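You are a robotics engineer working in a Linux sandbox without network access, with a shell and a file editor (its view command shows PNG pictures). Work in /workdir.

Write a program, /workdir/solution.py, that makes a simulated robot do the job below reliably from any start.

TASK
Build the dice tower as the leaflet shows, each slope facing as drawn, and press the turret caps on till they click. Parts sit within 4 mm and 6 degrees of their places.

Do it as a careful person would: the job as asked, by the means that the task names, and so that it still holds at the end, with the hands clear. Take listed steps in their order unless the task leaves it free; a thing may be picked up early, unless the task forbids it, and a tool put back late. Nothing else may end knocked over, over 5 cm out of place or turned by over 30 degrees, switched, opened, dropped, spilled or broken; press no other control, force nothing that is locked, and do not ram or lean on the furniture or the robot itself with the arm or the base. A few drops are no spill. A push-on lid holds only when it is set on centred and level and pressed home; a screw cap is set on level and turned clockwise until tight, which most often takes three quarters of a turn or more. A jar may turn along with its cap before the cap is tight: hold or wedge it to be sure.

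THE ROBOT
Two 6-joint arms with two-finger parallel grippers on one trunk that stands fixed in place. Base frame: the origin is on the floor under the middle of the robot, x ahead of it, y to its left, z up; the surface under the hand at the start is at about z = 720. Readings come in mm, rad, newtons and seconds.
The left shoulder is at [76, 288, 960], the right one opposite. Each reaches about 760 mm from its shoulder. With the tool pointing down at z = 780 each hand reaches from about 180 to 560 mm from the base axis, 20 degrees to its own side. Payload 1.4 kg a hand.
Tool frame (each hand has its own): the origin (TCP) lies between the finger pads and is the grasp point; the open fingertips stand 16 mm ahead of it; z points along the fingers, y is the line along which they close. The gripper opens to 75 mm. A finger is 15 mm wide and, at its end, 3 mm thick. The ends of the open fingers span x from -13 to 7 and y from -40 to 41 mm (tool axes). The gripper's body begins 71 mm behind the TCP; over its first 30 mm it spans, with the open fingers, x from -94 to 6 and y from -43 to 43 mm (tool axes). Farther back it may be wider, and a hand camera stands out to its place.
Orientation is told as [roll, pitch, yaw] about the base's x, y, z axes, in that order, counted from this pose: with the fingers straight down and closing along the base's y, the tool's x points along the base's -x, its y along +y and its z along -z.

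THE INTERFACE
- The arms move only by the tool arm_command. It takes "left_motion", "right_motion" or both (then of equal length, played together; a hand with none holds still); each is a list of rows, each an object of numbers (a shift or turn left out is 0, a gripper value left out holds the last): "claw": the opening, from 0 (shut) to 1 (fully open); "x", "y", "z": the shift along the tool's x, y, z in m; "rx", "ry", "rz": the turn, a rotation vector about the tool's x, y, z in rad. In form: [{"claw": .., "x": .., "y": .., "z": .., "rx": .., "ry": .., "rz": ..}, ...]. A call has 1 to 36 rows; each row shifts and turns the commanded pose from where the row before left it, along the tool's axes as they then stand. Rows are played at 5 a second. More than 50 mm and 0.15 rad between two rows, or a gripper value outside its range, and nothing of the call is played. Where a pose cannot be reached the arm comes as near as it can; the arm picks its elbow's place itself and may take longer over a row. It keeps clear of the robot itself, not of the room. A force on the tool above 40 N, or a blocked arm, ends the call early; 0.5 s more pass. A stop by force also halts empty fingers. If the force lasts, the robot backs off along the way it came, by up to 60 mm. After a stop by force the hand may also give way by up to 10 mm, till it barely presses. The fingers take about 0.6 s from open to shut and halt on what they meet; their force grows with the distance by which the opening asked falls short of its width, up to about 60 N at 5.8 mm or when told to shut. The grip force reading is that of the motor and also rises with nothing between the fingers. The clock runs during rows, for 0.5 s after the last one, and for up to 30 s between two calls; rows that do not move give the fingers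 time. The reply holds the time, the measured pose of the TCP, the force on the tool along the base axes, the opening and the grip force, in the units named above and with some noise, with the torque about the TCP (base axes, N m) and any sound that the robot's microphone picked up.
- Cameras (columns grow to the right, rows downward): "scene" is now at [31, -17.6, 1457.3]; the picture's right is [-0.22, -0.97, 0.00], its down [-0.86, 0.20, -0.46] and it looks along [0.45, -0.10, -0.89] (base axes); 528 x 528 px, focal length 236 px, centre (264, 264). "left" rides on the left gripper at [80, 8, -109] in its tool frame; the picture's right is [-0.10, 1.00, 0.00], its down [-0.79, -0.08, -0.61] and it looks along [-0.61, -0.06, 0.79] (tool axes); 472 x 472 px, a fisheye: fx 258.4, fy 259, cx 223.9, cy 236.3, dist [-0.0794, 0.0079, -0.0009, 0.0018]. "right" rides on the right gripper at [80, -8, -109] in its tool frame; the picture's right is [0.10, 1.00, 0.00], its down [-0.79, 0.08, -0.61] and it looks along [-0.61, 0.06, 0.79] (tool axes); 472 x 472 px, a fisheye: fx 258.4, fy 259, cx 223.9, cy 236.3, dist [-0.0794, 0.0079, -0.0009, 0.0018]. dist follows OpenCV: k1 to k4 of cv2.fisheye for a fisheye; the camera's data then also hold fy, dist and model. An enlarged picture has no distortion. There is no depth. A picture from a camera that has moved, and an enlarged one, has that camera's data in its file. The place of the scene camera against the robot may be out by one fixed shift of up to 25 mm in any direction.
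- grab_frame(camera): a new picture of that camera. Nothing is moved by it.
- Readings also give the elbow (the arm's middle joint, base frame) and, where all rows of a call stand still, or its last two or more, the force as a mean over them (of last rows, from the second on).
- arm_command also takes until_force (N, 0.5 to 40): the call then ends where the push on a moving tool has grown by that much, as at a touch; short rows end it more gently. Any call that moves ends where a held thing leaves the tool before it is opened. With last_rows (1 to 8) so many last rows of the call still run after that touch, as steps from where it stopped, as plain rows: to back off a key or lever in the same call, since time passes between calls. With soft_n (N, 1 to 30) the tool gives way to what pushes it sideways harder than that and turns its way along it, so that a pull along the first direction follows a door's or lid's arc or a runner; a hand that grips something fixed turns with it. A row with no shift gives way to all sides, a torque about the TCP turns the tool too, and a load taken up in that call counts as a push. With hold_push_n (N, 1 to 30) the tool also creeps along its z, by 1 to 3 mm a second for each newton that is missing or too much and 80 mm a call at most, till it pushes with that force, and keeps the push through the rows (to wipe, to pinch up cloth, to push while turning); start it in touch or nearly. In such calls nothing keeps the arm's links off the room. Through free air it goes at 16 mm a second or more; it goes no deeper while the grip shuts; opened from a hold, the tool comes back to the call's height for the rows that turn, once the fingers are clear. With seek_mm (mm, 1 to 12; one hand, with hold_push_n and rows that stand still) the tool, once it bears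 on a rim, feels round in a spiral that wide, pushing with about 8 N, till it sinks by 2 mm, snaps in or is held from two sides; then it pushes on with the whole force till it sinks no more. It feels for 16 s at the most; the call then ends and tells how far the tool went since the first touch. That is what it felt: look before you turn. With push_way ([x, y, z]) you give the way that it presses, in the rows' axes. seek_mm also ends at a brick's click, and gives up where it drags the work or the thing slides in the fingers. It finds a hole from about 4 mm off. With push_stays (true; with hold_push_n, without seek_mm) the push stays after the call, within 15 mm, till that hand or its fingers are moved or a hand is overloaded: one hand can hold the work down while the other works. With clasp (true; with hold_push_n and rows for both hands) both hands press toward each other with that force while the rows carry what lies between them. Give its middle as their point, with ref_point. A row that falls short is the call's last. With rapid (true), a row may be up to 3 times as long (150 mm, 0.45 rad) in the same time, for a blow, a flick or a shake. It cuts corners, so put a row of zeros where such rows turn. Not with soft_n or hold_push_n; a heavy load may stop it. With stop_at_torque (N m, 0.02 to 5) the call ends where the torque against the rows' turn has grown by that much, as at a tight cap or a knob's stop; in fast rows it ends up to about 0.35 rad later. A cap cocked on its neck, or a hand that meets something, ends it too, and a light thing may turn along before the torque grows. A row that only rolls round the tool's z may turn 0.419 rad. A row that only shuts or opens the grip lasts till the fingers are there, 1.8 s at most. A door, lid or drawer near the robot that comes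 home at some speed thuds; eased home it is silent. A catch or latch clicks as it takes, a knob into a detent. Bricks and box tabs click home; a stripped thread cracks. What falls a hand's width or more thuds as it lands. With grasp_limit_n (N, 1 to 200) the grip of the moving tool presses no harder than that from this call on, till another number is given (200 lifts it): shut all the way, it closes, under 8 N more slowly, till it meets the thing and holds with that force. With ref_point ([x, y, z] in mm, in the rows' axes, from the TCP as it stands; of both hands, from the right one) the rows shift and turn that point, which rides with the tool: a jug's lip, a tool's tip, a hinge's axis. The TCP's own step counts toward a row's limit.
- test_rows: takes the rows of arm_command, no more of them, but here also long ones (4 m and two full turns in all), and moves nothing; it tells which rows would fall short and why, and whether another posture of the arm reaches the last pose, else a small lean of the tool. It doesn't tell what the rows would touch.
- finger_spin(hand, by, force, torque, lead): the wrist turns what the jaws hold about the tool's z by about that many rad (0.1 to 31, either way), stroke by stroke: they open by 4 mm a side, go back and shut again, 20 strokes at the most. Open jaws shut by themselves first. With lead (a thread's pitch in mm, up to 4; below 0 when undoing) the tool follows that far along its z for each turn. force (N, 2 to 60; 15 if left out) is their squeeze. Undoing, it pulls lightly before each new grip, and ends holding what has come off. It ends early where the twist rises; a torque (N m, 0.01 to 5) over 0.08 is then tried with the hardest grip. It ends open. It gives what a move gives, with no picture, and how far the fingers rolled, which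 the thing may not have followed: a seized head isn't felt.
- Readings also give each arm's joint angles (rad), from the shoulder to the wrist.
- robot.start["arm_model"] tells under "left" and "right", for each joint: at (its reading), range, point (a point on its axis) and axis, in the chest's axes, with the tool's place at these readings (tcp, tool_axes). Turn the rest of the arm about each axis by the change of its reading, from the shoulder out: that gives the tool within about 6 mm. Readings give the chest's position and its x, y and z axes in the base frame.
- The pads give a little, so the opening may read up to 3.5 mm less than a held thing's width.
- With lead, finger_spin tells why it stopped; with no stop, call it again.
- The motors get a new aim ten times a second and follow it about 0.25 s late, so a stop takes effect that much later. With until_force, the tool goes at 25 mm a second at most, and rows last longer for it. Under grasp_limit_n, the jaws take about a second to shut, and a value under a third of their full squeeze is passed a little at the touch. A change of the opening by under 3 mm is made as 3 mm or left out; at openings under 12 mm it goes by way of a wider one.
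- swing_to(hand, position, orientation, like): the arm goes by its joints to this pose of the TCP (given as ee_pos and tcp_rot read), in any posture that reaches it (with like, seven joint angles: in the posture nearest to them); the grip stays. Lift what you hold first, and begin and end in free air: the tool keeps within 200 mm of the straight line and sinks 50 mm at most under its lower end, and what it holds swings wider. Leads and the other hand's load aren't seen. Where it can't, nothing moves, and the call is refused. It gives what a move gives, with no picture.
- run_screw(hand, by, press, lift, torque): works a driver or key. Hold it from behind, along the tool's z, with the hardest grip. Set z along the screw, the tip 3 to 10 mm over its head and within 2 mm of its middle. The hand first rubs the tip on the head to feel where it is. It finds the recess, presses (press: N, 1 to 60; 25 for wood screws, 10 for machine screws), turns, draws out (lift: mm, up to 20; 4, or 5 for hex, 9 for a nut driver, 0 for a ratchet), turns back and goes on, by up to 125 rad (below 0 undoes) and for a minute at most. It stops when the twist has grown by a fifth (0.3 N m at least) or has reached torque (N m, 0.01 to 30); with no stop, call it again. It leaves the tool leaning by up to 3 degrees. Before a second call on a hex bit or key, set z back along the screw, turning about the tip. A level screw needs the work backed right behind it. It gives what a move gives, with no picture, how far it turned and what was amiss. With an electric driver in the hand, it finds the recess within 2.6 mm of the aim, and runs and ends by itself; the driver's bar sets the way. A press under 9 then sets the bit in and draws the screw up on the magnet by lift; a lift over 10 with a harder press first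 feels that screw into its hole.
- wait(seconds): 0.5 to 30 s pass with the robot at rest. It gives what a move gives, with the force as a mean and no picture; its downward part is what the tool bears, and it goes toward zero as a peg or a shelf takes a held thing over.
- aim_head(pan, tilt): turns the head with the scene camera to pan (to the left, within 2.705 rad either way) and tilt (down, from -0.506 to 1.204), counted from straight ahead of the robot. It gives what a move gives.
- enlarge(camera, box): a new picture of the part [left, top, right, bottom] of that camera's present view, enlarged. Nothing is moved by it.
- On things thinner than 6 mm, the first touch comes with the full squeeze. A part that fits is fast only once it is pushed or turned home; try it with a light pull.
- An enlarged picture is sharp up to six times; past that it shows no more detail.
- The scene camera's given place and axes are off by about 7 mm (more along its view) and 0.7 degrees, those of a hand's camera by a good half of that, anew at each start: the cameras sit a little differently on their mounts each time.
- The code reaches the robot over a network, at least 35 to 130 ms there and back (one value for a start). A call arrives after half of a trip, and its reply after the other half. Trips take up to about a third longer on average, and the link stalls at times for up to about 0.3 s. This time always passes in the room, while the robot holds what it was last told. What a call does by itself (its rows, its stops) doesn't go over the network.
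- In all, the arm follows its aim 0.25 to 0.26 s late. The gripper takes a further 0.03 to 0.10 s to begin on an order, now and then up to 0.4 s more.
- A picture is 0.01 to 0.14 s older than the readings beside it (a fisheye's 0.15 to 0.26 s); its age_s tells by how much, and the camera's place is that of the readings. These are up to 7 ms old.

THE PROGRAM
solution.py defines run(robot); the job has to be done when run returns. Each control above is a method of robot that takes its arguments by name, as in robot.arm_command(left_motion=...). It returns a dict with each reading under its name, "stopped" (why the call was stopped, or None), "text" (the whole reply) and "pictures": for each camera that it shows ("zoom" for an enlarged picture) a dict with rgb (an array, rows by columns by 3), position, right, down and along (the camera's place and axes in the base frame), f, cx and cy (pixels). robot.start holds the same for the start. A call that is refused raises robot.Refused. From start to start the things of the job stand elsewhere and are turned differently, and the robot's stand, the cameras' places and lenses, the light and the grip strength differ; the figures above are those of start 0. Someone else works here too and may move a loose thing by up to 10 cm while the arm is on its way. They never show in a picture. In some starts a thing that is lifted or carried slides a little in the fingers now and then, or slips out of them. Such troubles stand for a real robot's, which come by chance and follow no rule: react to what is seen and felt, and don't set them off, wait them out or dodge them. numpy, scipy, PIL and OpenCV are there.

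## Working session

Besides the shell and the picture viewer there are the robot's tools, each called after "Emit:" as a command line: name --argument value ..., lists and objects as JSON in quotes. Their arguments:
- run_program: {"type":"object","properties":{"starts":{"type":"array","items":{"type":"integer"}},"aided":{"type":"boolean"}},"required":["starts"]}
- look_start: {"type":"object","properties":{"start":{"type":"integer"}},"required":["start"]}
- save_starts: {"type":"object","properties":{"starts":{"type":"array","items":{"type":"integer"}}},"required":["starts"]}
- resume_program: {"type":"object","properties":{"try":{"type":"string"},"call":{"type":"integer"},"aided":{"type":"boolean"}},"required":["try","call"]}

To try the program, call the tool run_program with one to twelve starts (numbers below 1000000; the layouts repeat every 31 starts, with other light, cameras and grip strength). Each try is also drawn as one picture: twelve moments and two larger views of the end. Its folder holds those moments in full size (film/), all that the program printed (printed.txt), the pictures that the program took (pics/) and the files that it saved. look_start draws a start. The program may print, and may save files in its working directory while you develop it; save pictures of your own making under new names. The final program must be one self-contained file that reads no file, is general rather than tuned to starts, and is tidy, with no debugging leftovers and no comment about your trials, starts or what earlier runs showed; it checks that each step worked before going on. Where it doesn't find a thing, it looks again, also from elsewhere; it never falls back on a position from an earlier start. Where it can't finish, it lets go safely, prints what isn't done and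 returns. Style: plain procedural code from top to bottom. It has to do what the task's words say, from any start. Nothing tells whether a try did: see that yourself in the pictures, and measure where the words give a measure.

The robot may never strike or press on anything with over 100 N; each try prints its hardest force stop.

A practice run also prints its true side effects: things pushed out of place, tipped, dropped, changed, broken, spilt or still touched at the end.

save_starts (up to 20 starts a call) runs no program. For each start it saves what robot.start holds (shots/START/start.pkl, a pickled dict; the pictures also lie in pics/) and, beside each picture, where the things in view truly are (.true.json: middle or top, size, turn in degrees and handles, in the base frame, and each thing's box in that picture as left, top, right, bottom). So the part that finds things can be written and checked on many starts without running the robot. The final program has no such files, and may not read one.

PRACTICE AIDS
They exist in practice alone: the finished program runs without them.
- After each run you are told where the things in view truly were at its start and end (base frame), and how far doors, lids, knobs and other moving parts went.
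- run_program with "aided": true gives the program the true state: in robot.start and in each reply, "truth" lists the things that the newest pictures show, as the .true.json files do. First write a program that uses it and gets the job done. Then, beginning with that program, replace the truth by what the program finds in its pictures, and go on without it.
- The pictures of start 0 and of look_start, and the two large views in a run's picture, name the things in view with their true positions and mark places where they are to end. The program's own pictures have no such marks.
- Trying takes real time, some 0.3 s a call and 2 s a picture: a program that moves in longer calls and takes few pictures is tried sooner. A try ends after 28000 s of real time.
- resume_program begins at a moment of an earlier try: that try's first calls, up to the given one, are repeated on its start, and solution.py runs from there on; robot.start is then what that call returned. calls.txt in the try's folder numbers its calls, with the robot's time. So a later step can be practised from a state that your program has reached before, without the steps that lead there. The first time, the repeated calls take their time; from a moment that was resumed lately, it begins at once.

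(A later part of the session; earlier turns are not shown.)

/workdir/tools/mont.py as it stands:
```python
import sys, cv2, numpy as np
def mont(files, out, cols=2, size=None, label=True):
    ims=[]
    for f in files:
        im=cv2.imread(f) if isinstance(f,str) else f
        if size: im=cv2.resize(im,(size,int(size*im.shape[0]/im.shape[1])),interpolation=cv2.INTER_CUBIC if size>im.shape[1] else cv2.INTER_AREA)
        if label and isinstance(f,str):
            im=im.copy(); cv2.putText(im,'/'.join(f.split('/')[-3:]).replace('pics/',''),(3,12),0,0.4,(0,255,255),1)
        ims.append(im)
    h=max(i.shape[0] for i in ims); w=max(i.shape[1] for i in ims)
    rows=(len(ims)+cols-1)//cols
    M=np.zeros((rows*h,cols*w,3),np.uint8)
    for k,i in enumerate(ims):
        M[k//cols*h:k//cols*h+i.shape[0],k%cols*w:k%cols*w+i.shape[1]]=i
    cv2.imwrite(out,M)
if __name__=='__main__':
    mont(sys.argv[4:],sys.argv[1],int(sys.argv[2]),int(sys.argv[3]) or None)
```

```bash
cd /workdir && cat src/7_plan.py src/8_track.py
```

```text
# ---------------------------------------------------------------- planning grasps

PAD = 8.0
ACROSS_X, ACROSS_Y = turn(Z, np.pi / 2), np.eye(4)
SLOPE_HOLDS = ([((x, 0, z), ACROSS_Y, 58, abs(x) / 60) for x in (-20, -10, 0, 10, 20) for z in (26,)]
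               + [((0, y, 28), ACROSS_X, 66, 2) for y in (-23.5, 23.5)])
PANEL_HOLDS = [((x, 0, z), ACROSS_Y, 4, abs(x) / 50 + (z - 118) / 20) for x in (-20, 0, 20) for z in (118, 123, 127)]
# Where the pads may hold each kind of part: the point, the way they close, the width there and a cost.
HOLDS = dict(
    base=[((0, 0, 120), ACROSS_Y, 53, 1)] + [((x, y, 17), ACROSS_Y, 10, abs(x - 75) / 40) for x in (80, 110, 150) for y in (-57, 57)],
    ramp=SLOPE_HOLDS, chute=SLOPE_HOLDS, wall=PANEL_HOLDS, window=PANEL_HOLDS, gate=PANEL_HOLDS,
    post=[((0, 0, z), ACROSS_Y, 18, (z - 120) / 40) for z in (120, 130, 138)],
    crown=[((0, 52, z), ACROSS_Y, 12, (z - 19) / 6) for z in (20, 22)],
    cap=[((0, 0, z), ACROSS_Y, 22, (z - 7) / 6) for z in (7, 10.5, 12)],
    fence=[((x, 0, 24), ACROSS_Y, 6, abs(x) / 50) for x in (-20, 0, 20)])


def grasps_of(kind):
    """Every way to take a part: the tool's pose in the part's frame, the width and a cost."""
    grasps = []
    for (point, across, width, cost), tilt, flip in product(HOLDS[kind], spins(36, Y), spins(2)):
        pose = shift(*point) @ across @ tilt @ flip @ shift(0, 0, -PAD)
        balls = hand_balls(width + 2)
        if (box_distances(moved(pose, balls[:, :3]), np.eye(4), KINDS[kind].model.boxes) - balls[:, 3]).min() > 0.5:
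            grasps.append(Record(pose=pose, width=width, cost=cost))
    return grasps


def place_at(pose, rise, aside=(0, 0), lean=1.25, cost=0.0, step=None):
    """Where a part may lie. It comes down from rise above it, which it may reach from aside; lean limits the tool."""
    return Record(pose=pose, rise=rise, aside=aside, lean=lean, cost=cost, step=step)


def seat_place(step, base_pose):
    rise = max(step.entries[0] + 25, KINDS[step.kind].rise)
    return place_at(base_pose @ step.seat, rise, base_pose[:2, :2] @ step.aside, step.lean, step=step)


def openings(width):
    """A narrow and a wide opening of the fingers for a thing of this width."""
    return min(max(width + 8, 13), OPEN), min(width + 20, OPEN)


def tool_poses(kind, place, grasps):
    """The tool's poses at a place, for each turn of the part that looks the same and each grasp."""
    return (place.pose @ spins(KINDS[kind].folds))[:, None] @ np.array([grasp.pose for grasp in grasps])


def grasp_costs(arm, kind, place, grasps):
    """How awkward each of those poses is for the arm; infinite where it cannot take them."""
    tools = tool_poses(kind, place, grasps)
    lean, askew = np.arccos(-tools[..., 2, 2].clip(-1, 1)), np.abs(tools[..., 2, 1])
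    fit_for = (lean < place.lean) & (askew < 0.3)
    costs, extra = np.full(lean.shape, np.inf), 0
    for above in (shift(), shift(*place.aside, place.rise)):
        joints = joints_for(arm, above @ tools[fit_for])
        spare = leeway(arm, joints)
        extra = extra + np.where(spare > 0.03, 3 * np.exp(-spare / 0.09) + 0.15 * np.nan_to_num(joints[:, 4]) ** 2, np.inf)
    costs[fit_for] = extra + (1.5 * (lean / place.lean) ** 2 + 6 * askew + [grasp.cost for grasp in grasps])[fit_for]
    return costs


def room_at(arm, kind, place, tool, gap, things):
    """The least room that the open hand has at a place and on the way up from it."""
    heights = np.r_[0, 7, np.arange(15, place.rise, 15), place.rise]
    joints = joints_for(arm, np.array([shift(0, 0, height) @ tool for height in heights]))
    if leeway(arm, joints).min() < 0 or clearance(arm, joints[:6], gap, [new_thing(kind, place.pose)]).min() < 0.8:
        return -1.0
    return clearance(arm, joints, gap, things).min()


def plan_hop(part, goals, stages):
    """The first hop of the easiest way to bring a part to one of the goals, perhaps by way of other places.

    Gives the arm, the grasp, the tool's pose at the start, the place to go to and the tool's pose there.
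    """
    holder = next((arm for arm in world.arms if arm.held is part), None)
    grasps = world.grasps[part.kind] + ([Record(pose=inverse(holder.grip), width=holder.gap, cost=0.0)] if holder else [])
    places = [place_at(part.pose, part.rise), *goals, *stages]
    things = [thing for thing in world.things if thing is not part]
    costs = np.array([[grasp_costs(arm, part.kind, place, grasps) for arm in world.arms] for place in places], np.float32)
    checked = np.zeros(costs.shape, bool)
    costs[0] += np.array([[[4.0 * part.failures.count(arm.name)]] for arm in world.arms])
    if holder:
        costs[0], checked[0] = np.inf, True
        costs[0, world.arms.index(holder), 0, -1] = 0
    easiest, tolls = costs.min(2), np.array([place.cost for place in places])
    for _ in range(1500):
        onward = [np.where([place in goals for place in places], tolls, np.inf)]
        carried = []
        for _ in range(3):
            carried.append((easiest + onward[-1][:, None, None]).min(0))
            onward.append((easiest + carried[-1]).min((1, 2)) + tolls + 4)
        hops = int(np.argmin([costs_left[0] for costs_left in onward]))
        if not np.isfinite(onward[hops][0]):
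            break
        visits, here = [], 0
        for left in range(hops - 1, -1, -1):
            a, g = np.unravel_index((easiest[here] + carried[left]).argmin(), easiest[here].shape)
            there = (easiest[:, a, g] + onward[left]).argmin()
            visits += [(p, a, costs[p, a, :, g].argmin(), g) for p in (here, there)]
            here = there
        tools = [tool_poses(part.kind, places[p], [grasps[g]])[s, 0] for p, _, s, g in visits]
        doubtful = [(visit, tool) for visit, tool in zip(visits, tools) if not checked[visit]]
        if not doubtful:
            return world.arms[visits[0][1]], grasps[visits[0][3]], tools[0], places[visits[1][0]], tools[1]
        for (p, a, s, g), tool in doubtful:
            room = room_at(world.arms[a], part.kind, places[p], tool, grasps[g].width + 5, things)
            costs[p, a, s, g] += np.inf if room < 1.2 else 2.5 / (room - 0.7) + max(10 - room, 0) / 10
            checked[p, a, s, g], easiest[p, a, g] = True, costs[p, a, :, g].min()
    raise Trouble(f"no way to take the {part.kind}")


def footprint(kind):
    shape = KINDS[kind].model
    return np.vstack([shape.edges[::len(shape.edges) // 60 + 1], shape.spots[:40]]) * (1, 1, 0)


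def set_on_table(kind, poses):
    """Those of the poses at which an upright part stands level on the table or on a board, put at that height."""
    rim = moved(poses, footprint(kind))
    levels = np.array([ground(rim + (x, y, 0)) for x, y in product((-9, 9), (-9, 9))])
    poses = poses.copy()
    poses[:, 2, 3] = levels.max((0, 2))
    return poses[(np.ptp(levels, axis=(0, 2)) == 0) & (depth_inside(world.table, rim).min(1) > 25)]


def free_places(part, count, margin):
    """Places where a part can stand, away from all else and from the building site."""
    dice, tries = world.dice, 1500
    poses = turn(Z, dice.uniform(-np.pi, np.pi, tries))
    poses[:, :2, 3] = dice.uniform((220, -450), (600, 520), (tries, 2))
    poses = set_on_table(part.kind, poses)
    rim = moved(poses, footprint(part.kind)) + 10 * UP
    room = distances(rim, [thing for thing in world.things if thing is not part], 100).min(1)
    if part.kind != "base":
        room = np.minimum(room, distances(rim, [new_thing("base", world.site)], 160).min(1) - 50)
    return [place_at(pose, KINDS[part.kind].rise, cost=20 / spare) for pose, spare in zip(poses[room > margin][:count], room[room > margin])]


# ---------------------------------------------------------------- keeping track of the parts

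def the_base():
    return all_of("base")[0]


def built_in():
    return [thing for thing in world.things if thing.seat is not None]


def loose_parts():
    return [thing for thing in world.things if thing.kind in HOLDS and thing.kind != "base" and thing.seat is None
            and all(thing is not arm.held for arm in world.arms)]


def set_pose(part, pose):
    part.pose = pose
    if part.kind == "base":
        for thing in built_in():
            thing.pose = pose @ thing.seat


def middle_of(part):
    return moved(part.pose, KINDS[part.kind].model.middle)


def screens_besides(*parts):
    things = world.things + [thing for arm in world.arms for thing in arm_things(arm)]
    return as_screens([thing for thing in things if thing not in parts])


def gap_between(kind, a, b):
    """How far apart two poses of a part are in mm and degrees, counting turns that look the same as none."""
    middle = KINDS[kind].model.middle
    angle = min(length(to_step(inverse(a @ spin) @ b)[3:]) for spin in spins(KINDS[kind].folds))
    if KINDS[kind].folds > 4:
        angle = np.arccos(min(a[:3, 2] @ b[:3, 2], 1))
    return length(moved(a, middle) - moved(b, middle)), np.degrees(angle)


def find_again(view, part, mm, degrees, good=0.55):
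    """Looks for a part near where it was, and then a little farther off; tells whether it is there."""
    screens = screens_besides(part)
    for wider in (1, 3):
        pose, quality = identify([view], part.kind, part.pose, np.multiply(mm, wider), degrees * wider, screens)
        if quality > good:
            set_pose(part, pose)
            return True
    return False


def search_table(view):
    """Looks for all parts that are not accounted for."""
    for kind in ("crown", "chute", "ramp", "cap", "post", "fence", "gate", "wall", "window"):
        upright, *others = KINDS[kind].rests
        for rests in ([upright, *others],) if kind == "cap" else ([upright], others):
            missing = sum(step.kind == kind for step in STEPS) - len(all_of(kind))
            if missing > 0:
                world.things += find_parts(view, kind, missing, rests)


def find_tower(view):
    """Looks over the whole table for the base with all that has been built on it."""
    base, parts = the_base(), built_in()
    pieces = [solid(moved(part.seat, piece.points), piece.paint) for part in parts for piece in KINDS[part.kind].model.solids]
    KINDS["tower"] = kind_of(model(base_pieces() + pieces, 4.0), "brown")
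    known = world.things
    world.things = [thing for thing in known if thing.kind in ("rack", "leaflet")]
    found = find_parts(view, "tower", 1, [np.eye(4)])
    world.things = known
    if not found:
        raise Trouble("the base is not to be seen")
    set_pose(base, found[0].pose)


def survey():
    """With the arms out of the way, checks where everything is and looks for what has gone astray."""
    for arm in world.arms:
        park(arm)
    view = overview()
    if all(arm.held is not the_base() for arm in world.arms) and not find_again(view, the_base(), (3, 3, 1), 1):
        find_tower(view)
    for part in loose_parts():
        edges = KINDS[part.kind].model.edges
        in_view = share_in_sight(world.head[None, :3, 3], moved(part.pose, edges[::len(edges) // 40 + 1]),
                                 [thing for thing in world.things if thing is not part and thing.kind not in UNSEEN])[0]
        if not find_again(view, part, (3, 3, 1.5), 2.5, 0.5) and in_view > 0.5:
            world.things.remove(part)
    search_table(view)


def look_around():
    """Looks for missing parts with the hands' cameras, where the head may not see them."""
    for arm, (x, y) in product(world.arms, ((330, 0), (560, 0), (330, 330), (560, 330))):
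        if len([thing for thing in world.things if thing.kind in HOLDS]) > len(STEPS):
            break
        park(other(arm))
        point = np.array([x, y * arm.side, TABLE])
        postures, eyes = viewpoints(arm, point, 300, 420, obstacles(arm), 50)
        if len(postures):
            travel(arm, postures[(unit(eyes - point)[:, 2] + world.dice.uniform(0, 0.3, len(eyes))).argmax()])
            search_table(hand_view(arm, point, 230))


def first_survey():
    """Finds the base and the rack, calibrates the arms and the cameras on them, and finds the loose parts."""
    for tilt in (1.0, 0.92, 1.08):
        world.robot.aim_head(pan=0.0, tilt=tilt)
        note(world.robot.wait(seconds=0.5))
        world.head = camera_pose(world.robot.grab_frame(camera="scene")["pictures"]["scene"])
        view = overview()
        map_table(view)
        found = [part for kind in ("base", "full_rack") for part in find_parts(view, kind, 1, [np.eye(4)], 12)]
        if len(found) == 2:
            break
    else:
        raise Trouble("the base and the rack are not to be seen")
    base, rack = found
    base_as_seen, clutter = base.pose, new_thing("clutter", shift(0, 0, TABLE))
    world.things += [base, rack, clutter]
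    calibrate_arms(base)
    world.things.remove(clutter)
    view = overview()
    calibrate_head(view, base, rack, base_as_seen)
    rack.kind = "rack"
    map_table(view)
    take_stock(view, rack)
    for part in loose_parts():
        find_again(view, part, (2, 2, 1), 2)
    search_table(view)
```

```bash
cd /workdir && cat src/9_job.py
```

```text
# ---------------------------------------------------------------- taking and setting down

def lifted(pose, height):
    return shift(0, 0, height) @ pose


def even_weights(upright=1.0, span=25.0):
    """How much an error counts along and about the room's axes."""
    return np.diag([1, 1, upright, 25, 25, span])


def look_at_part(arm, part, mm, degrees, good=0.55):
    return find_again(hand_view(arm, middle_of(part), KINDS[part.kind].model.radius + 25), part, mm, degrees, good)


def check_grip(arm):
    """Sees how the part lies in the fingers. Raises Trouble if it is gone."""
    part = arm.held
    if not look_at_part(arm, part, 2, 2.5, 0.45):
        raise Trouble(f"the {part.kind} is not in the fingers as it was")
    arm.grip = inverse(hand_pose(arm)) @ part.pose


def take(arm, part, grasp, tool):
    """Takes a part with the tool at the given pose, and lifts it free."""
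    planned, hold = part.pose, inverse(part.pose) @ tool
    narrow, wide = openings(grasp.width)
    others = [thing for thing in obstacles(arm) if thing is not part]
    room = [room_at(arm, part.kind, place_at(part.pose, part.rise), tool, gap, others) for gap in (narrow, wide)]
    set_fingers(arm, wide if room[1] > min(3, room[0] - 0.5) else narrow)
    travel(arm, joints_for(arm, lifted(tool, part.rise)))
    for height, mm, degrees in ((part.rise, (4, 4, 2), 3), (0, 1.5, 1.5)):
        if not look_at_part(arm, part, mm, degrees):
            raise Trouble(f"the {part.kind} is not where it was")
        apart, turned = gap_between(part.kind, planned, part.pose)
        if apart > 12 or turned > 12:
            raise Replan
        line_up(arm, lifted(part.pose @ hold, height), (0, 0, PAD), even_weights(0.3 if height else 1), 1.2 if height else 0.9)
        if height:
            glide(arm, lifted(part.pose @ hold, 2), free=False)
    set_fingers(arm, 0)
    if not max(grasp.width - 4, 0.4) < arm.gap < grasp.width + 3:
        raise Trouble(f"the fingers have missed the {part.kind}")
    arm.held, arm.grip = part, inverse(hold)
    glide(arm, lifted(hand_pose(arm), part.rise), 10, free=False)
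    part.rise = KINDS[part.kind].rise
    check_grip(arm)


def let_go(arm, rise):
    """Takes all strain off the arm, opens the fingers and draws them up."""
    arm.held = None
    follow(arm, [joints_now(arm)], free=False)
    set_fingers(arm, openings(arm.gap + 1.5)[0])
    glide(arm, lifted(hand_pose(arm), rise), free=False)


def same_turn(kind, pose, like):
    """The pose of a part, turned in the way that looks the same and comes nearest to another pose."""
    turned = pose @ spins(KINDS[kind].folds)
    return untwisted(kind, turned[np.einsum("nij,ij->n", turned[:, :3, :3], like[:3, :3]).argmax()], like)


def set_down(arm, place, tool):
    part = arm.held
    travel(arm, joints_for(arm, lifted(tool, place.rise)))
    check_grip(arm)
    goal = same_turn(part.kind, place.pose, part.pose) @ inverse(arm.grip)
    glide(arm, lifted(goal, 9))
    line_up(arm, lifted(goal, 7), arm.grip[:3, 3], np.diag([0.3, 0.3, 0.5, 50, 50, 20]), 1.3)
    glide(arm, lifted(goal, -5), 4, free=False)
    let_go(arm, place.rise)
    if not look_at_part(arm, part, (3, 3, 2), 3):
        raise Trouble(f"the {part.kind} does not stand as it was set down")


# ---------------------------------------------------------------- building a part in

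def post_watch(arm, step):
    """Brings the other hand to where its camera sees best how the held part meets its seat."""
    watcher, part = other(arm), arm.held
    seat = same_turn(part.kind, the_base().pose @ step.seat, part.pose)
    hovering = new_thing(part.kind, lifted(seat, step.entries[-1] + 4))
    postures = joints_for(arm, np.array([pose @ inverse(arm.grip) for pose in (hovering.pose, seat)]))
    point, edges = hovering.pose[:3, 3], KINDS[part.kind].model.edges
    lower = edges[edges[:, 2] < 30]
    marks = moved(hovering.pose, lower[::len(lower) // 30 + 1])
    marks = np.vstack([marks, marks[::2] * (1, 1, 0) + (point[2] - 3) * UP])
    working = [thing for joints in postures if leeway(arm, joints) > -0.1 for thing in arm_things(arm, joints)]
    options, eyes = viewpoints(watcher, point, 190, 380, obstacles(watcher) + working, 50)
    if len(options):
        screens = [thing for thing in world.things if thing is not part and thing.kind not in UNSEEN] + working[:5]
        own = unit((tool_pose(arm, postures[0]) @ arm.mount)[:3, 3] - point)
        worth = (share_in_sight(eyes, marks, screens) + 0.5 * length(np.cross(unit(eyes - point), own))
                 - length(eyes - point) / 900 - span(options, joints_now(watcher)) / 6000)
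        travel(watcher, options[worth.argmax()])


def look_at_work(arm, part, point):
    """Fits a part and the tower together, in the pictures of all three cameras. Tells how well the part fits."""
    base, parts, radius = the_base(), built_in(), max(KINDS[part.kind].model.radius + 15, 80)
    views = [hand_view(arm, point, radius), hand_view(other(arm), point, radius, 2.5, 0.5), head_view(point, 130, 2.5, 0.3)]
    stand = hinge(base.pose, point, 2.0, 0.5)
    tower = [body(KINDS["base"].model, stand)] + [
        body(KINDS[thing.kind].model, stand + hinge(thing.seat, thing.seat[:3, 3], 0.3, 0.4)) for thing in parts]
    work = body(KINDS[part.kind].model, hinge(part.pose, middle_of(part), 2.0, 2.0))
    screens = screens_besides(base, part, *parts)
    for view, loose in zip(views, (stand[0], views[1].chain[0], views[2].chain[0])):
        search([view], tower, loose, screens + [work], 2000)
    search(views, [work], work.chain[0], screens + tower)
    fit(views, tower + [work], screens, (4, 3, 2, 2))
    if np.average([item.agree for item in tower], weights=[item.count + 1 for item in tower]) < 0.45:
        raise Trouble("the tower is not where it was")
    for thing, fitted in zip(parts, tower[1:]):
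        thing.seat = chained(fitted.chain[2:])
    set_pose(base, chained(stand))
    part.pose = untwisted(part.kind, chained(work.chain), part.pose)
    return work.agree


def entry_pose(step, part, height):
    """The pose for a part at a height over its seat, allowing for how the posts that guide it lean."""
    nominal = np.array([(x, y, 165.0) for x, y in step.guides])
    lean = np.eye(4)
    if len(nominal):
        tops = np.array([moved(post.seat, (0, 0, 159)) for post in all_of("post")])
        tops = tops[length(tops - nominal[:, None]).argmin(1)]
        a, b = ((points - points.mean(0)) @ (1, 1j, 0) for points in (nominal, tops))
        lean = shift(*tops.mean(0)[:2]) @ turn(Z, np.angle(np.vdot(a, b) + 1)) @ shift(*-nominal.mean(0)[:2])
    return same_turn(part.kind, the_base().pose @ lean @ lifted(step.seat, height), part.pose)


def height_over(step, part):
    return moved(inverse(the_base().pose), part.pose[:3, 3])[2] - step.seat[2, 3]


def hover_at(arm, step, entry):
    """Lines the held part up just over an entry, such that turning the shoulder alone leads it in."""
    part = arm.held
    for _ in range(4):
        if look_at_work(arm, part, entry_pose(step, part, entry)[:3, 3]) < 0.45:
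            raise Trouble(f"the {part.kind} is not in the fingers as it was")
        arm.grip = inverse(hand_pose(arm)) @ part.pose
        joints, foot = joints_for(arm, entry_pose(step, part, entry) @ inverse(arm.grip)), arm.grip[:3, 3]
        if leeway(arm, joints) < -0.01:
            raise Trouble(f"the {arm.name} arm cannot hold the {part.kind} over its place")
        sink = jacobian(arm, joints, foot)[:3, 1]
        goal = tool_pose(arm, joints + np.eye(6)[1] * 3.5 / sink[2])
        weights = even_weights(0.25, max(step.span, 4))
        weights[:2, 2] = -sink[:2] / sink[2]
        far = length(moved(goal, foot) - part.pose[:3, 3])
        if far > 12:
            glide(arm, lifted(goal, 2), 10)
        error = line_up(arm, goal, foot, weights, step.within)
        if far < 4 and error < 2 * step.within:
            break
    return sink[2]


def push_on(arm, force, point):
    """Pushes with a force from where the tool is."""
    return follow(arm, [joints_now(arm)], beyond=strain(arm, joints_now(arm), np.array(force, float), point), free=False)


def lower_to(arm, step, height):
    """Slides the held part down to a height over its seat, and eases it on where it sticks. Tells if it got there."""
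    part, stalls = arm.held, 0
    while stalls < 3:
        before = height_over(step, part)
        if before < height + (1.5 if height == 0 else 3):
            return True
        next_height = max(before - 30, height - (3 if height == 0 else 0))
        glide(arm, entry_pose(step, part, next_height) @ inverse(arm.grip), 7, free=False)
        if before - height_over(step, part) < max(0.3 * (before - next_height), 1):
            stalls += 1
            for angle in np.arange(4) * np.pi / 2 + stalls * np.pi / 4:
                push_on(arm, (1.8 * np.cos(angle), 1.8 * np.sin(angle), -4 - 2 * stalls), arm.grip[:3, 3])
                if before - height_over(step, part) > 4:
                    break
    return False


def press_cap(arm, step):
    """Presses harder and harder till the cap clicks."""
    for force in (6, 11, 16, 21, 26, 31):
        if "click" in push_on(arm, (0, 0, -force), arm.grip[:3, 3])["text"]:
            return True
    return height_over(step, arm.held) < 0.7


def slide_in(arm, step):
    """Leads the held part through its entries and down to its seat. Tells if it got there."""
    for entry, then in zip(step.entries, [height + 8 for height in step.entries[1:]] + [0]):
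        sink = hover_at(arm, step, entry)
        depth = height_over(step, arm.held) - entry + 5
        follow(arm, joints_now(arm) - np.outer(eased(3), np.eye(6)[1]) * depth / sink, free=False)
        if step.kind == "cap":
            return lower_to(arm, step, 4) and press_cap(arm, step)
        if not lower_to(arm, step, then):
            return False
    push_on(arm, (0, 0, -6), arm.grip[:3, 3])
    return True


def build_in(arm, place, tool):
    part, step = arm.held, place.step
    travel(arm, joints_for(arm, shift(*place.aside, place.rise) @ tool))
    check_grip(arm)
    post_watch(arm, step)
    for _ in range(3):
        if slide_in(arm, step):
            break
        glide(arm, lifted(hand_pose(arm), step.entries[0] + 14 - height_over(step, part)), 8, free=False)
    else:
        raise Trouble(f"the {part.kind} does not go into its place")
    part.rise = place.rise
    let_go(arm, min(place.rise, 150 - step.seat[2, 3] if step.kind in ("ramp", "chute") else 70) + 10)
    quality = look_at_work(arm, part, middle_of(part))
    seat = inverse(the_base().pose) @ part.pose
    apart, turned = gap_between(part.kind, step.seat, seat)
    if quality < 0.4 or apart > 3 or turned > 4:
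        raise Trouble(f"the {part.kind} does not sit right")
    part.seat = seat


# ---------------------------------------------------------------- the job

def hop(part, goals):
    """Moves a part one hop toward one of the goals; tells whether it is there."""
    stages = free_places(part, 25 if part.kind == "cap" else 60, 25 if part.kind == "base" else 40)
    arm, grasp, start, place, end = plan_hop(part, goals, stages)
    try:
        park(other(arm))
        if arm.held is None:
            take(arm, part, grasp, start)
        (build_in if place.step else set_down)(arm, place, end)
    except Trouble:
        part.failures.append(arm.name)
        raise
    return place in goals


def back_off(arm):
    """After trouble: keeps a part that is truly held, else opens the fingers, and rises clear of things."""
    if arm.held is not None and not look_at_part(arm, arm.held, 4, 5, 0.45):
        arm.held = None
    if arm.held is not None:
        arm.grip = inverse(hand_pose(arm)) @ arm.held.pose
    elif arm.gap < OPEN - 10:
        set_fingers(arm, openings(arm.gap)[0])
    for _ in range(8):
        higher = joints_for(arm, lifted(hand_pose(arm), 25))
        if leeway(arm, higher) < 0 or clearance(arm, joints_now(arm)[None], arm.gap, obstacles(arm), arm.held)[0] > 18:
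            break
        glide(arm, lifted(hand_pose(arm), 25), free=False)


def persist(action, *arguments):
    """Repeats an action till it says that it is done, and takes stock anew after each trouble."""
    troubles, upset = 0, False
    for _ in range(20):
        try:
            if upset:
                for arm in world.arms:
                    back_off(arm)
                survey()
                upset = False
            if action(*arguments):
                return
        except Replan:
            continue
        except Trouble as trouble:
            troubles, upset = troubles + 1, True
            print(trouble)
            if troubles > 6:
                raise
    raise Trouble("no progress")


def building_sites():
    """Places for the base where both arms reach every seat, with what stands in the way of each."""
    sites = np.array([shift(x, y) @ turn(Z, yaw) for x, y, yaw in product(
        (340, 360, 380, 400), (-90, -70, -50, -30, -10), (-0.35, -0.22, -0.08))])
    found = []
    for pose in set_on_table("base", sites):
        there = [new_thing("base", pose)]
        in_the_way = [part for part in loose_parts()
                      if distances(moved(part.pose, KINDS[part.kind].model.corners), there, 99).min() < 45]
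        awkward = length((pose[:2, 3] - (360, -45)) / 60) + abs(heading(pose) + 0.22) * 3
        found.append((len(in_the_way) + awkward, pose, in_the_way))
    if not found:
        raise Trouble("there is no level place to build on")
    return min(found, key=lambda item: item[0])[1:]


def ready_base():
    """One step toward having the base on the building site; tells whether it is there."""
    base = the_base()
    world.site, in_the_way = building_sites()
    part = next((arm.held for arm in world.arms if arm.held), None) or (in_the_way + [base])[0]
    if part is not base:
        handy = [place for place in free_places(part, 200, 45) if min(
            length(place.pose[:2, 3] - arm.root[:2, 3]) for arm in world.arms) < 400]
        hop(part, handy[:30])
        return False
    apart, turned = gap_between("base", base.pose, world.site)
    if apart < 20 and turned < 7 and all(arm.held is None for arm in world.arms):
        return True
    hop(base, [place_at(world.site, KINDS["base"].rise)])
    return False


def do_step(step):
    """One hop toward having a step done; tells whether it is."""
    parts = [thing for thing in all_of(step.kind) if thing.seat is None]
    if not parts:
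        look_around()
        raise Trouble(f"a {step.kind} is missing")
    seat = seat_place(step, the_base().pose)
    part = min(parts, key=lambda thing: (all(arm.held is not thing for arm in world.arms), thing.rise == KINDS[step.kind].rise,
                                         len(thing.failures) // 2, length(middle_of(thing) - seat.pose[:3, 3])))
    return hop(part, [seat])


def set_up(robot):
    world.robot, world.lenses, world.dice = robot, robot.start["pictures"], np.random.default_rng(0)
    world.arms = [new_arm("left", 1), new_arm("right", -1)]
    world.things, world.boards = [new_thing("mast", shift(0, 0, TABLE))], []
    world.grasps = {kind: grasps_of(kind) for kind in HOLDS}
    note(robot.start)
    for arm in world.arms:
        arm.mount = inverse(hand_pose(arm)) @ camera_pose(world.lenses[arm.name])
    for arm in world.arms:
        aim_afresh(arm)
        park(arm)


def run(robot):
    to_do = list(STEPS)
    try:
        set_up(robot)
        first_survey()
        persist(ready_base)
        while to_do:
            persist(do_step, to_do[0])
            to_do.pop(0)
        for arm in world.arms:
            park(arm)
    except Trouble as trouble:
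        print(f"Stopped: {trouble}. Not built in: {', '.join(step.kind for step in to_do)}.")
```

```bash
cd /workdir && cat tools/tail.py tools/sol.py tools/rp.py tools/build.py; ls runs; ls runs/013_start0 runs/013_start0/pics | head -80; head -60 runs/013_start0/calls.txt
```

```text
import pickle, time, traceback, os
OPT = dict(m.split('=') for m in MODE if '=' in m)
D = Record(n=0, t=0.0, depth=0, trace=open('trace.txt', 'w', buffering=1), states={}, last=None, t0=time.time(), readings=[])
def say(*a): D.trace.write('%4d %6.1f %s%s\n' % (D.n, D.t, ' ' * D.depth, ' '.join(str(x) for x in a)))
def fmt(v, k=1): return '[' + ' '.join('%.*f' % (k, x) for x in np.ravel(v)) + ']'
class Logged:
    def __init__(self, robot): self.robot = robot; self.start = robot.start; self.Refused = robot.Refused
    def __getattr__(self, name):
        def call(**kw):
            r = getattr(self.robot, name)(**kw); D.n += 1
            if 'time' in r:
                D.t = r['time']; D.last = r
                D.readings.append((D.n, name, {k: v for k, v in r.items() if k not in ('pictures', 'text', 'truth')}, [a.aim for a in getattr(world, 'arms', [])]))
                odd = {k: v for k, v in r.items() if not k.startswith(('left', 'right', 'chest', 'head', 'time', 'text', 'pictures', 'truth')) and v is not None}
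                if odd: say('!!', odd)
            if r.get('truth') and name == 'enlarge': D.truth = r['truth']
            return r
        return call
def state(*extra):
    return pickle.dumps((D.n, {k: v for k, v in world.__dict__.items() if k not in ('robot', 'lenses', 'grasps')}, extra))
def flat(x):
    if isinstance(x, Record): return ('R', {k: flat(v) for k, v in x.__dict__.items()}, id(x))
    if isinstance(x, (list, tuple)): return ('L' if isinstance(x, list) else 'T', [flat(v) for v in x])
    return ('V', x)
def unflat(x, seen):
    if x[0] == 'R':
        if x[2] not in seen: seen[x[2]] = Record(); seen[x[2]].__dict__.update({k: unflat(v, seen) for k, v in x[1].items()})
        return seen[x[2]]
    if x[0] in 'LT': return (list if x[0] == 'L' else tuple)(unflat(v, seen) for v in x[1])
    return x[1]
def snap(name, args):
    w = Record(**{k: v for k, v in world.__dict__.items() if k not in ('robot', 'lenses', 'grasps')})
    with open('states.pkl', 'ab') as f: pickle.dump((D.n, D.t, name, getattr(D, 'step', -1), flat([w, list(args)])), f)
def brief(x):
    if isinstance(x, Record):
        if hasattr(x, 'side'): return x.name
        if hasattr(x, 'failures'): return '%s@%s' % (x.kind, fmt([*x.pose[:3, 3], np.degrees(heading(x.pose)), np.degrees(np.arccos(min(x.pose[2, 2], 1)))], 0))
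        if hasattr(x, 'entries'): return 'step%d' % [i for i, s in enumerate(STEPS) if s.kind == x.kind and np.allclose(s.seat, x.seat)][0]
        if hasattr(x, 'aside'): return 'place%s' % fmt([*x.pose[:3, 3], np.degrees(heading(x.pose))], 0)
        if hasattr(x, 'width'): return 'grasp%s' % fmt([*moved(x.pose, (0, 0, PAD)), x.width], 0)
        return ''
    if isinstance(x, np.ndarray) and x.shape == (4, 4): return 'T%s' % fmt([*x[:3, 3], np.degrees(np.arccos(np.clip(-x[2, 2], -1, 1)))], 0)
    if isinstance(x, (float, np.floating)): return '%.2f' % x
    if isinstance(x, (bool, np.bool_, int, str)): return str(x)
    if isinstance(x, tuple): return ' '.join(brief(v) for v in x)
    return ''
def hook(name, before=True, after=None, keep=False):
    inner = globals()[name]
    def outer(*a, **k):
        if name == 'do_step': D.step = STEPS.index(a[0])
        if keep: snap(name, a)
        if before: say(name, brief(a))
        D.depth += 1; t0 = time.process_time(); n0 = D.n; p0 = [x.pose.copy() for x in a if hasattr(x, 'failures')]
        try: r = inner(*a, **k)
        except (Trouble, Replan) as e:
            if not hasattr(e, 'told'): e.told = True; say('RAISE', name, repr(e))
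            raise
        finally: D.depth -= 1
        if after: say('=', name, after(r, a, Record(cpu=time.process_time() - t0, calls=D.n - n0, p0=p0)))
        return r
    globals()[name] = outer
def change(a, b): s = to_step(inverse(a) @ b); return fmt(b[:3, 3] - a[:3, 3]) + fmt(np.degrees(a[:3, :3] @ s[3:]))
for name in ('take', 'set_down', 'build_in', 'survey', 'back_off', 'look_around', 'find_tower', 'let_go', 'post_watch', 'hover_at', 'first_survey'): hook(name, keep=name in ('survey', 'post_watch'))
for name in ('do_step', 'ready_base'): hook(name, keep=True)
hook('plan_hop', False, lambda r, a, i: brief(r) + ' q' + fmt(joints_for(r[0], r[2]), 2) + fmt(joints_for(r[0], r[4]), 2) + ' cpu %.1f' % i.cpu, True)
hook('line_up', False, lambda r, a, i: '%.2f in %d' % (r, i.calls))
hook('lower_to', True, lambda r, a, i: '%s h %.1f' % (r, height_over(a[1], a[0].held)))
hook('push_on', False, lambda r, a, i: fmt(a[1]) + ' z %.1f F' % hand_pose(a[0])[2, 3] + fmt(r.get(a[0].name + '_mean force', r[a[0].name + '_contact_force'])))
hook('set_fingers', False, lambda r, a, i: '%.1f -> %.1f' % (a[1], a[0].gap))
hook('route', False, lambda r, a, i: '%s %d cpu %.1f' % (a[0].name, len(r), i.cpu))
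hook('sight_base', False, lambda r, a, i: bool(r))
hook('calibrate_arms', False, lambda r, a, i: ' '.join(fmt(x.offsets * 1e3, 0) for x in world.arms))
hook('search_table', False, lambda r, a, i: ' '.join(brief(t) for t in loose_parts()) + ' cpu %.1f' % i.cpu)
_identify, _fit, _follow = identify, fit, follow
def identify(*a, **k):
    r = _identify(*a, **k); D.q = getattr(D, 'q', [])[-1:] + [r[1]]; return r
def fit(views, bodies, *a, **k):
    _fit(views, bodies, *a, **k); D.fit = ' '.join('%.0f/%d' % (b.agree * 100, b.count) for b in bodies)
def follow(arm, path, *a, **k):
    r = _follow(arm, path, *a, **k)
    if OPT.get('moves'): say('.', arm.name, len(path), 'miss', fmt(hand_pose(arm)[:3, 3] - tool_pose(arm, np.array(path[-1]))[:3, 3]), fmt((joints_now(arm) - path[-1]) * 1e3, 0))
    return r
hook('look_at_part', False, lambda r, a, i: '%s q %.2f %s' % (r, D.q[-1], change(i.p0[0], a[1].pose)), True)
hook('look_at_work', False, lambda r, a, i: '%s d %s in base %s cpu %.1f' % (D.fit, change(i.p0[0], a[1].pose), fmt(to_step(inverse(the_base().pose) @ a[1].pose) * (1, 1, 1, 57.3, 57.3, 57.3)), i.cpu), True)
_run = run
def run(robot):
    robot = Logged(robot); first = 0
    try:
        if 'resume' in OPT:
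            folder, n = OPT['resume'].split(':'); folder = '/workdir/runs/' + folder
            world.lenses = pickle.load(open(folder + '/lenses.pkl', 'rb')); world.grasps = {kind: grasps_of(kind) for kind in HOLDS}; world.robot = robot
            pickle.dump(world.lenses, open('lenses.pkl', 'wb'))
            with open(folder + '/states.pkl', 'rb') as f:
                while True:
                    s = pickle.load(f)
                    if s[0] == int(n) and s[2] in ('do_step', 'ready_base'): break
            world.__dict__.update(unflat(s[4], {})[0].__dict__); D.n, D.t, first = s[0], s[1], s[3]
        else:
            pickle.dump(robot.start['pictures'], open('lenses.pkl', 'wb'))
            if 'steps' not in OPT: return _run(robot)
            set_up(robot); first_survey(); first = -1
        if first < 0: persist(ready_base)
        for k in eval('list(%s)' % OPT.get('steps', 'range(17)')):
            if k >= first: persist(do_step, STEPS[k])
        for arm in world.arms: park(arm)
    except Trouble as e: print('Stopped', e)
    except Exception: print(traceback.format_exc()[-700:]); say(traceback.format_exc())
    finally:
        pickle.dump(D.readings, open('readings.pkl', 'wb')); print('calls', D.n, 'sim', D.t, 'real %.0f cpu %.0f' % (time.time() - D.t0, time.process_time()))
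import os; os.environ['OPENBLAS_NUM_THREADS']='1'
import glob,pickle,time,sys,json
for _f in sorted(glob.glob('/workdir/src/[0-9]*.py')): exec(compile(open(_f).read(),_f,'exec'))
from mont import mont
np.set_printoptions(linewidth=200,suppress=True,precision=2)
def load(run): return {e['n']:e for e in pickle.load(open(f'/workdir/runs/{run}/log.pkl','rb'))}
def pic(e): return list(e['r']['pictures'].values())[0]
def draw(v,bodies,screens=(),scale=1,crop=None,im=None):
    if im is None: im=cv2.resize(np.ascontiguousarray(v.rgb[:,:,::-1]),None,fx=scale,fy=scale,interpolation=cv2.INTER_CUBIC)
    U=[]
    for b in bodies:
        i=seen_edges(v,b,[*bodies,*screens])
        if not len(i): continue
        u,n,_,_=trace(v,b,i); d,s=nearest_edge(v,u,n,2); U.append(u)
        for p,dd,ss in zip((u+.5)*scale-.5,d,s):
            cv2.circle(im,(int(round(p[0]*8)),int(round(p[1]*8))),5,(0,255,0) if abs(dd)<0.9 and ss>0.03 else (255,0,255),-1,cv2.LINE_AA,3)
    if crop and U:
        U=np.vstack(U)*scale; lo=np.maximum(U.min(0)-crop,0).astype(int); hi=(U.max(0)+crop).astype(int); im=im[lo[1]:hi[1],lo[0]:hi[0]]
    return im
NAMES={'dice tower base':'base','dice ramp':'ramp','dice chute':'chute','corner post':'post','wall panel':'wall','window panel':'window','gate panel':'gate','tower crown':'crown','end fence':'fence','turret cap':'cap'}
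def true_pose(t):
    k=NAMES[t['name']]; return k,shift(*t['centre'])@turn(Z,np.radians(t['yaw']))@shift(*-KINDS[k].model.middle)
def mosaic(L):
    T=[pic(e) for e in L.values() if e['tag']=='tile']; lo=np.min([(-t['cx'],-t['cy']) for t in T],0); hi=np.max([(528-t['cx'],528-t['cy']) for t in T],0)
    im=np.zeros((int(hi[1]-lo[1])+1,int(hi[0]-lo[0])+1,3),np.uint8)
    for t in T:
        M=np.array([[1,0,-t['cx']-lo[0]],[0,1,-t['cy']-lo[1]]]); cv2.warpAffine(t['rgb'],M,im.shape[1::-1],im,cv2.INTER_CUBIC,cv2.BORDER_TRANSPARENT)
    return {**T[0],'rgb':im,'cx':-lo[0],'cy':-lo[1]}
def load_world(st):
    d=pickle.load(open(f'/workdir/shots/world{st}.pkl','rb')); world.__dict__.update(d); world.things=[new_thing(t.kind,t.pose) for t in d['things']]+[new_thing('mast',shift(0,0,700))]
    world.arms=[new_arm('left',1),new_arm('right',-1)]; world.dice=np.random.default_rng(0)
    for a in world.arms: a.reading=np.array([0.9*a.side,0.3,1.4,1.3,0,0]); a.mount=shift(80,8*a.side,-109)
    if not hasattr(world,'grasps'): world.grasps={k:grasps_of(k) for k in HOLDS}
def unflat(x, seen):
    if x[0] == 'R':
        if x[2] not in seen: seen[x[2]] = Record(); seen[x[2]].__dict__.update({k: unflat(v, seen) for k, v in x[1].items()})
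        return seen[x[2]]
    if x[0] in 'LT': return (list if x[0] == 'L' else tuple)(unflat(v, seen) for v in x[1])
    return x[1]
def states(run):
    out=[]
    with open(f'/workdir/runs/{run}/states.pkl','rb') as f:
        while True:
            try: out.append(pickle.load(f))
            except EOFError: return out
class Replay:
    def __init__(s,run,n): s.run=run; s.n=n
    def enlarge(s,**k):
        s.n+=1; return {'pictures':{'zoom':saved_pic(s.run,s.n)}}
def saved_pic(run,n):
    p=f'/workdir/runs/{run}/pics/{n:03d}_zoom'; c=json.load(open(p+'.json')); c['rgb']=cv2.imread(p+'.png')[:,:,::-1].copy(); return c
def restore(run,s):
    w,args=unflat(s[4],{}); world.__dict__.update(w.__dict__); world.robot=Replay(run,s[0]); world.lenses=pickle.load(open(f'/workdir/runs/{run}/lenses.pkl','rb'))
    if not hasattr(world,'grasps'): world.grasps={k:grasps_of(k) for k in HOLDS}
    return args
def state_at(run,n,name): return [s for s in states(run) if s[0]==n and s[2]==name][-1]
import builtins
LAST=Record(fit=None)
_fit0=fit
def fit(views,bodies,screens=(),*a,**k):
    _fit0(views,bodies,screens,*a,**k); LAST.fit=(views,bodies,screens); LAST.all=getattr(LAST,'all',[])[-30:]+[LAST.fit]
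def overlays(f=None,scale=1.5):
    views,bodies,screens=f or LAST.fit; return [draw(v,bodies,screens,scale) for v in views]
"""rp.py run:n ... : replays the look whose result line in trace.txt has call number n"""
from sol import *
ims=[]
for item in sys.argv[1:]:
    run,n=item.split(':'); s=[s for s in states(run) if s[0]<int(n) and s[2].startswith('look')][-1]; args=restore(run,s); LAST.all=[]
    try: r=globals()[s[2]](*args)
    except Trouble as e: r=e
    print(item,s[2],r,[[(round(b.agree,2),int(b.count)) for b in f[1]] for f in LAST.all]); ims+=overlays(max(LAST.all,key=lambda f:f[1][-1].agree))
mont(ims,'/workdir/v/a.png',3 if len(ims)!=4 else 2,640)
import glob,sys
def source(): return ''.join(open(f).read() for f in sorted(glob.glob('/workdir/src/[0-9]*.py')))
if __name__=='__main__':
    s=source()
    if len(sys.argv)>1: s+='\n\nMODE=%r\n'%sys.argv[1:]+open('/workdir/tools/tail.py').read()
    open('/workdir/solution.py','w').write(s); print(s.count('\n'),'lines')
002_start1
003_start0
004_start11
005_start11
006_start11
006_start2
006_start8
007_start11
008_start3
008_start4
008_start6
009_start11
010_start0
011_start15
011_start2
011_start8
012_start0
012_start1
012_start2
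012_start3
012_start4
012_start5
012_start6
012_start7
012_start8
012_start9
013_start0
013_start5
runs/013_start0:
calls.txt
film
film.png
lenses.pkl
pics
printed.txt
readings.pkl
solution.py
states.pkl
trace.txt

runs/013_start0/pics:
000_left.json
000_left.png
000_right.json
000_right.png
000_scene.json
000_scene.png
009_scene.json
009_scene.png
010_zoom.json
010_zoom.png
011_zoom.json
011_zoom.png
012_zoom.json
012_zoom.png
013_zoom.json
013_zoom.png
014_zoom.json
014_zoom.png
015_zoom.json
015_zoom.png
016_zoom.json
016_zoom.png
018_zoom.json
018_zoom.png
021_zoom.json
021_zoom.png
023_zoom.json
023_zoom.png
026_zoom.json
026_zoom.png
029_zoom.json
029_zoom.png
031_zoom.json
031_zoom.png
034_zoom.json
034_zoom.png
039_zoom.json
039_zoom.png
042_zoom.json
042_zoom.png
044_zoom.json
044_zoom.png
047_zoom.json
047_zoom.png
050_zoom.json
050_zoom.png
052_zoom.json
052_zoom.png
055_zoom.json
055_zoom.png
056_zoom.json
056_zoom.png
057_zoom.json
057_zoom.png
058_zoom.json
058_zoom.png
059_zoom.json
059_zoom.png
060_zoom.json
060_zoom.png
066_zoom.json
066_zoom.png
072_zoom.json
072_zoom.png
080_zoom.json
080_zoom.png
083_zoom.json
1 2.1 s swing_to
2 7.7 s arm_command
3 8.5 s swing_to
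4 12.1 s arm_command
5 13.3 s aim_head
6 14.4 s wait
7 14.5 s grab_frame
8 14.6 s enlarge
9 14.7 s enlarge
10 14.8 s enlarge
11 14.9 s enlarge
12 15.0 s enlarge
13 15.1 s enlarge
14 28.6 s enlarge
15 28.9 s enlarge
16 36.0 s arm_command
17 36.1 s enlarge
18 40.7 s arm_command
19 40.7 s enlarge
20 46.3 s arm_command
21 46.4 s enlarge
22 53.4 s arm_command
23 53.5 s enlarge
24 57.5 s arm_command
25 57.6 s enlarge
26 61.2 s arm_command
27 61.3 s enlarge
28 69.0 s arm_command
29 74.3 s arm_command
30 74.5 s enlarge
31 80.3 s arm_command
32 80.4 s enlarge
33 84.6 s arm_command
34 84.7 s enlarge
35 90.9 s arm_command
36 91.0 s enlarge
37 98.2 s arm_command
38 98.2 s enlarge
39 102.5 s arm_command
40 102.7 s enlarge
41 109.2 s arm_command
42 109.3 s enlarge
43 109.4 s enlarge
44 109.5 s enlarge
45 109.6 s enlarge
46 109.7 s enlarge
47 109.8 s enlarge
48 122.5 s arm_command
49 130.4 s arm_command
50 132.2 s arm_command
51 132.3 s enlarge
52 134.5 s arm_command
53 136.1 s arm_command
54 137.7 s arm_command
55 139.9 s arm_command
56 140.0 s enlarge
57 142.2 s arm_command
58 143.8 s arm_command
59 145.4 s arm_command
60 147.0 s arm_command
```

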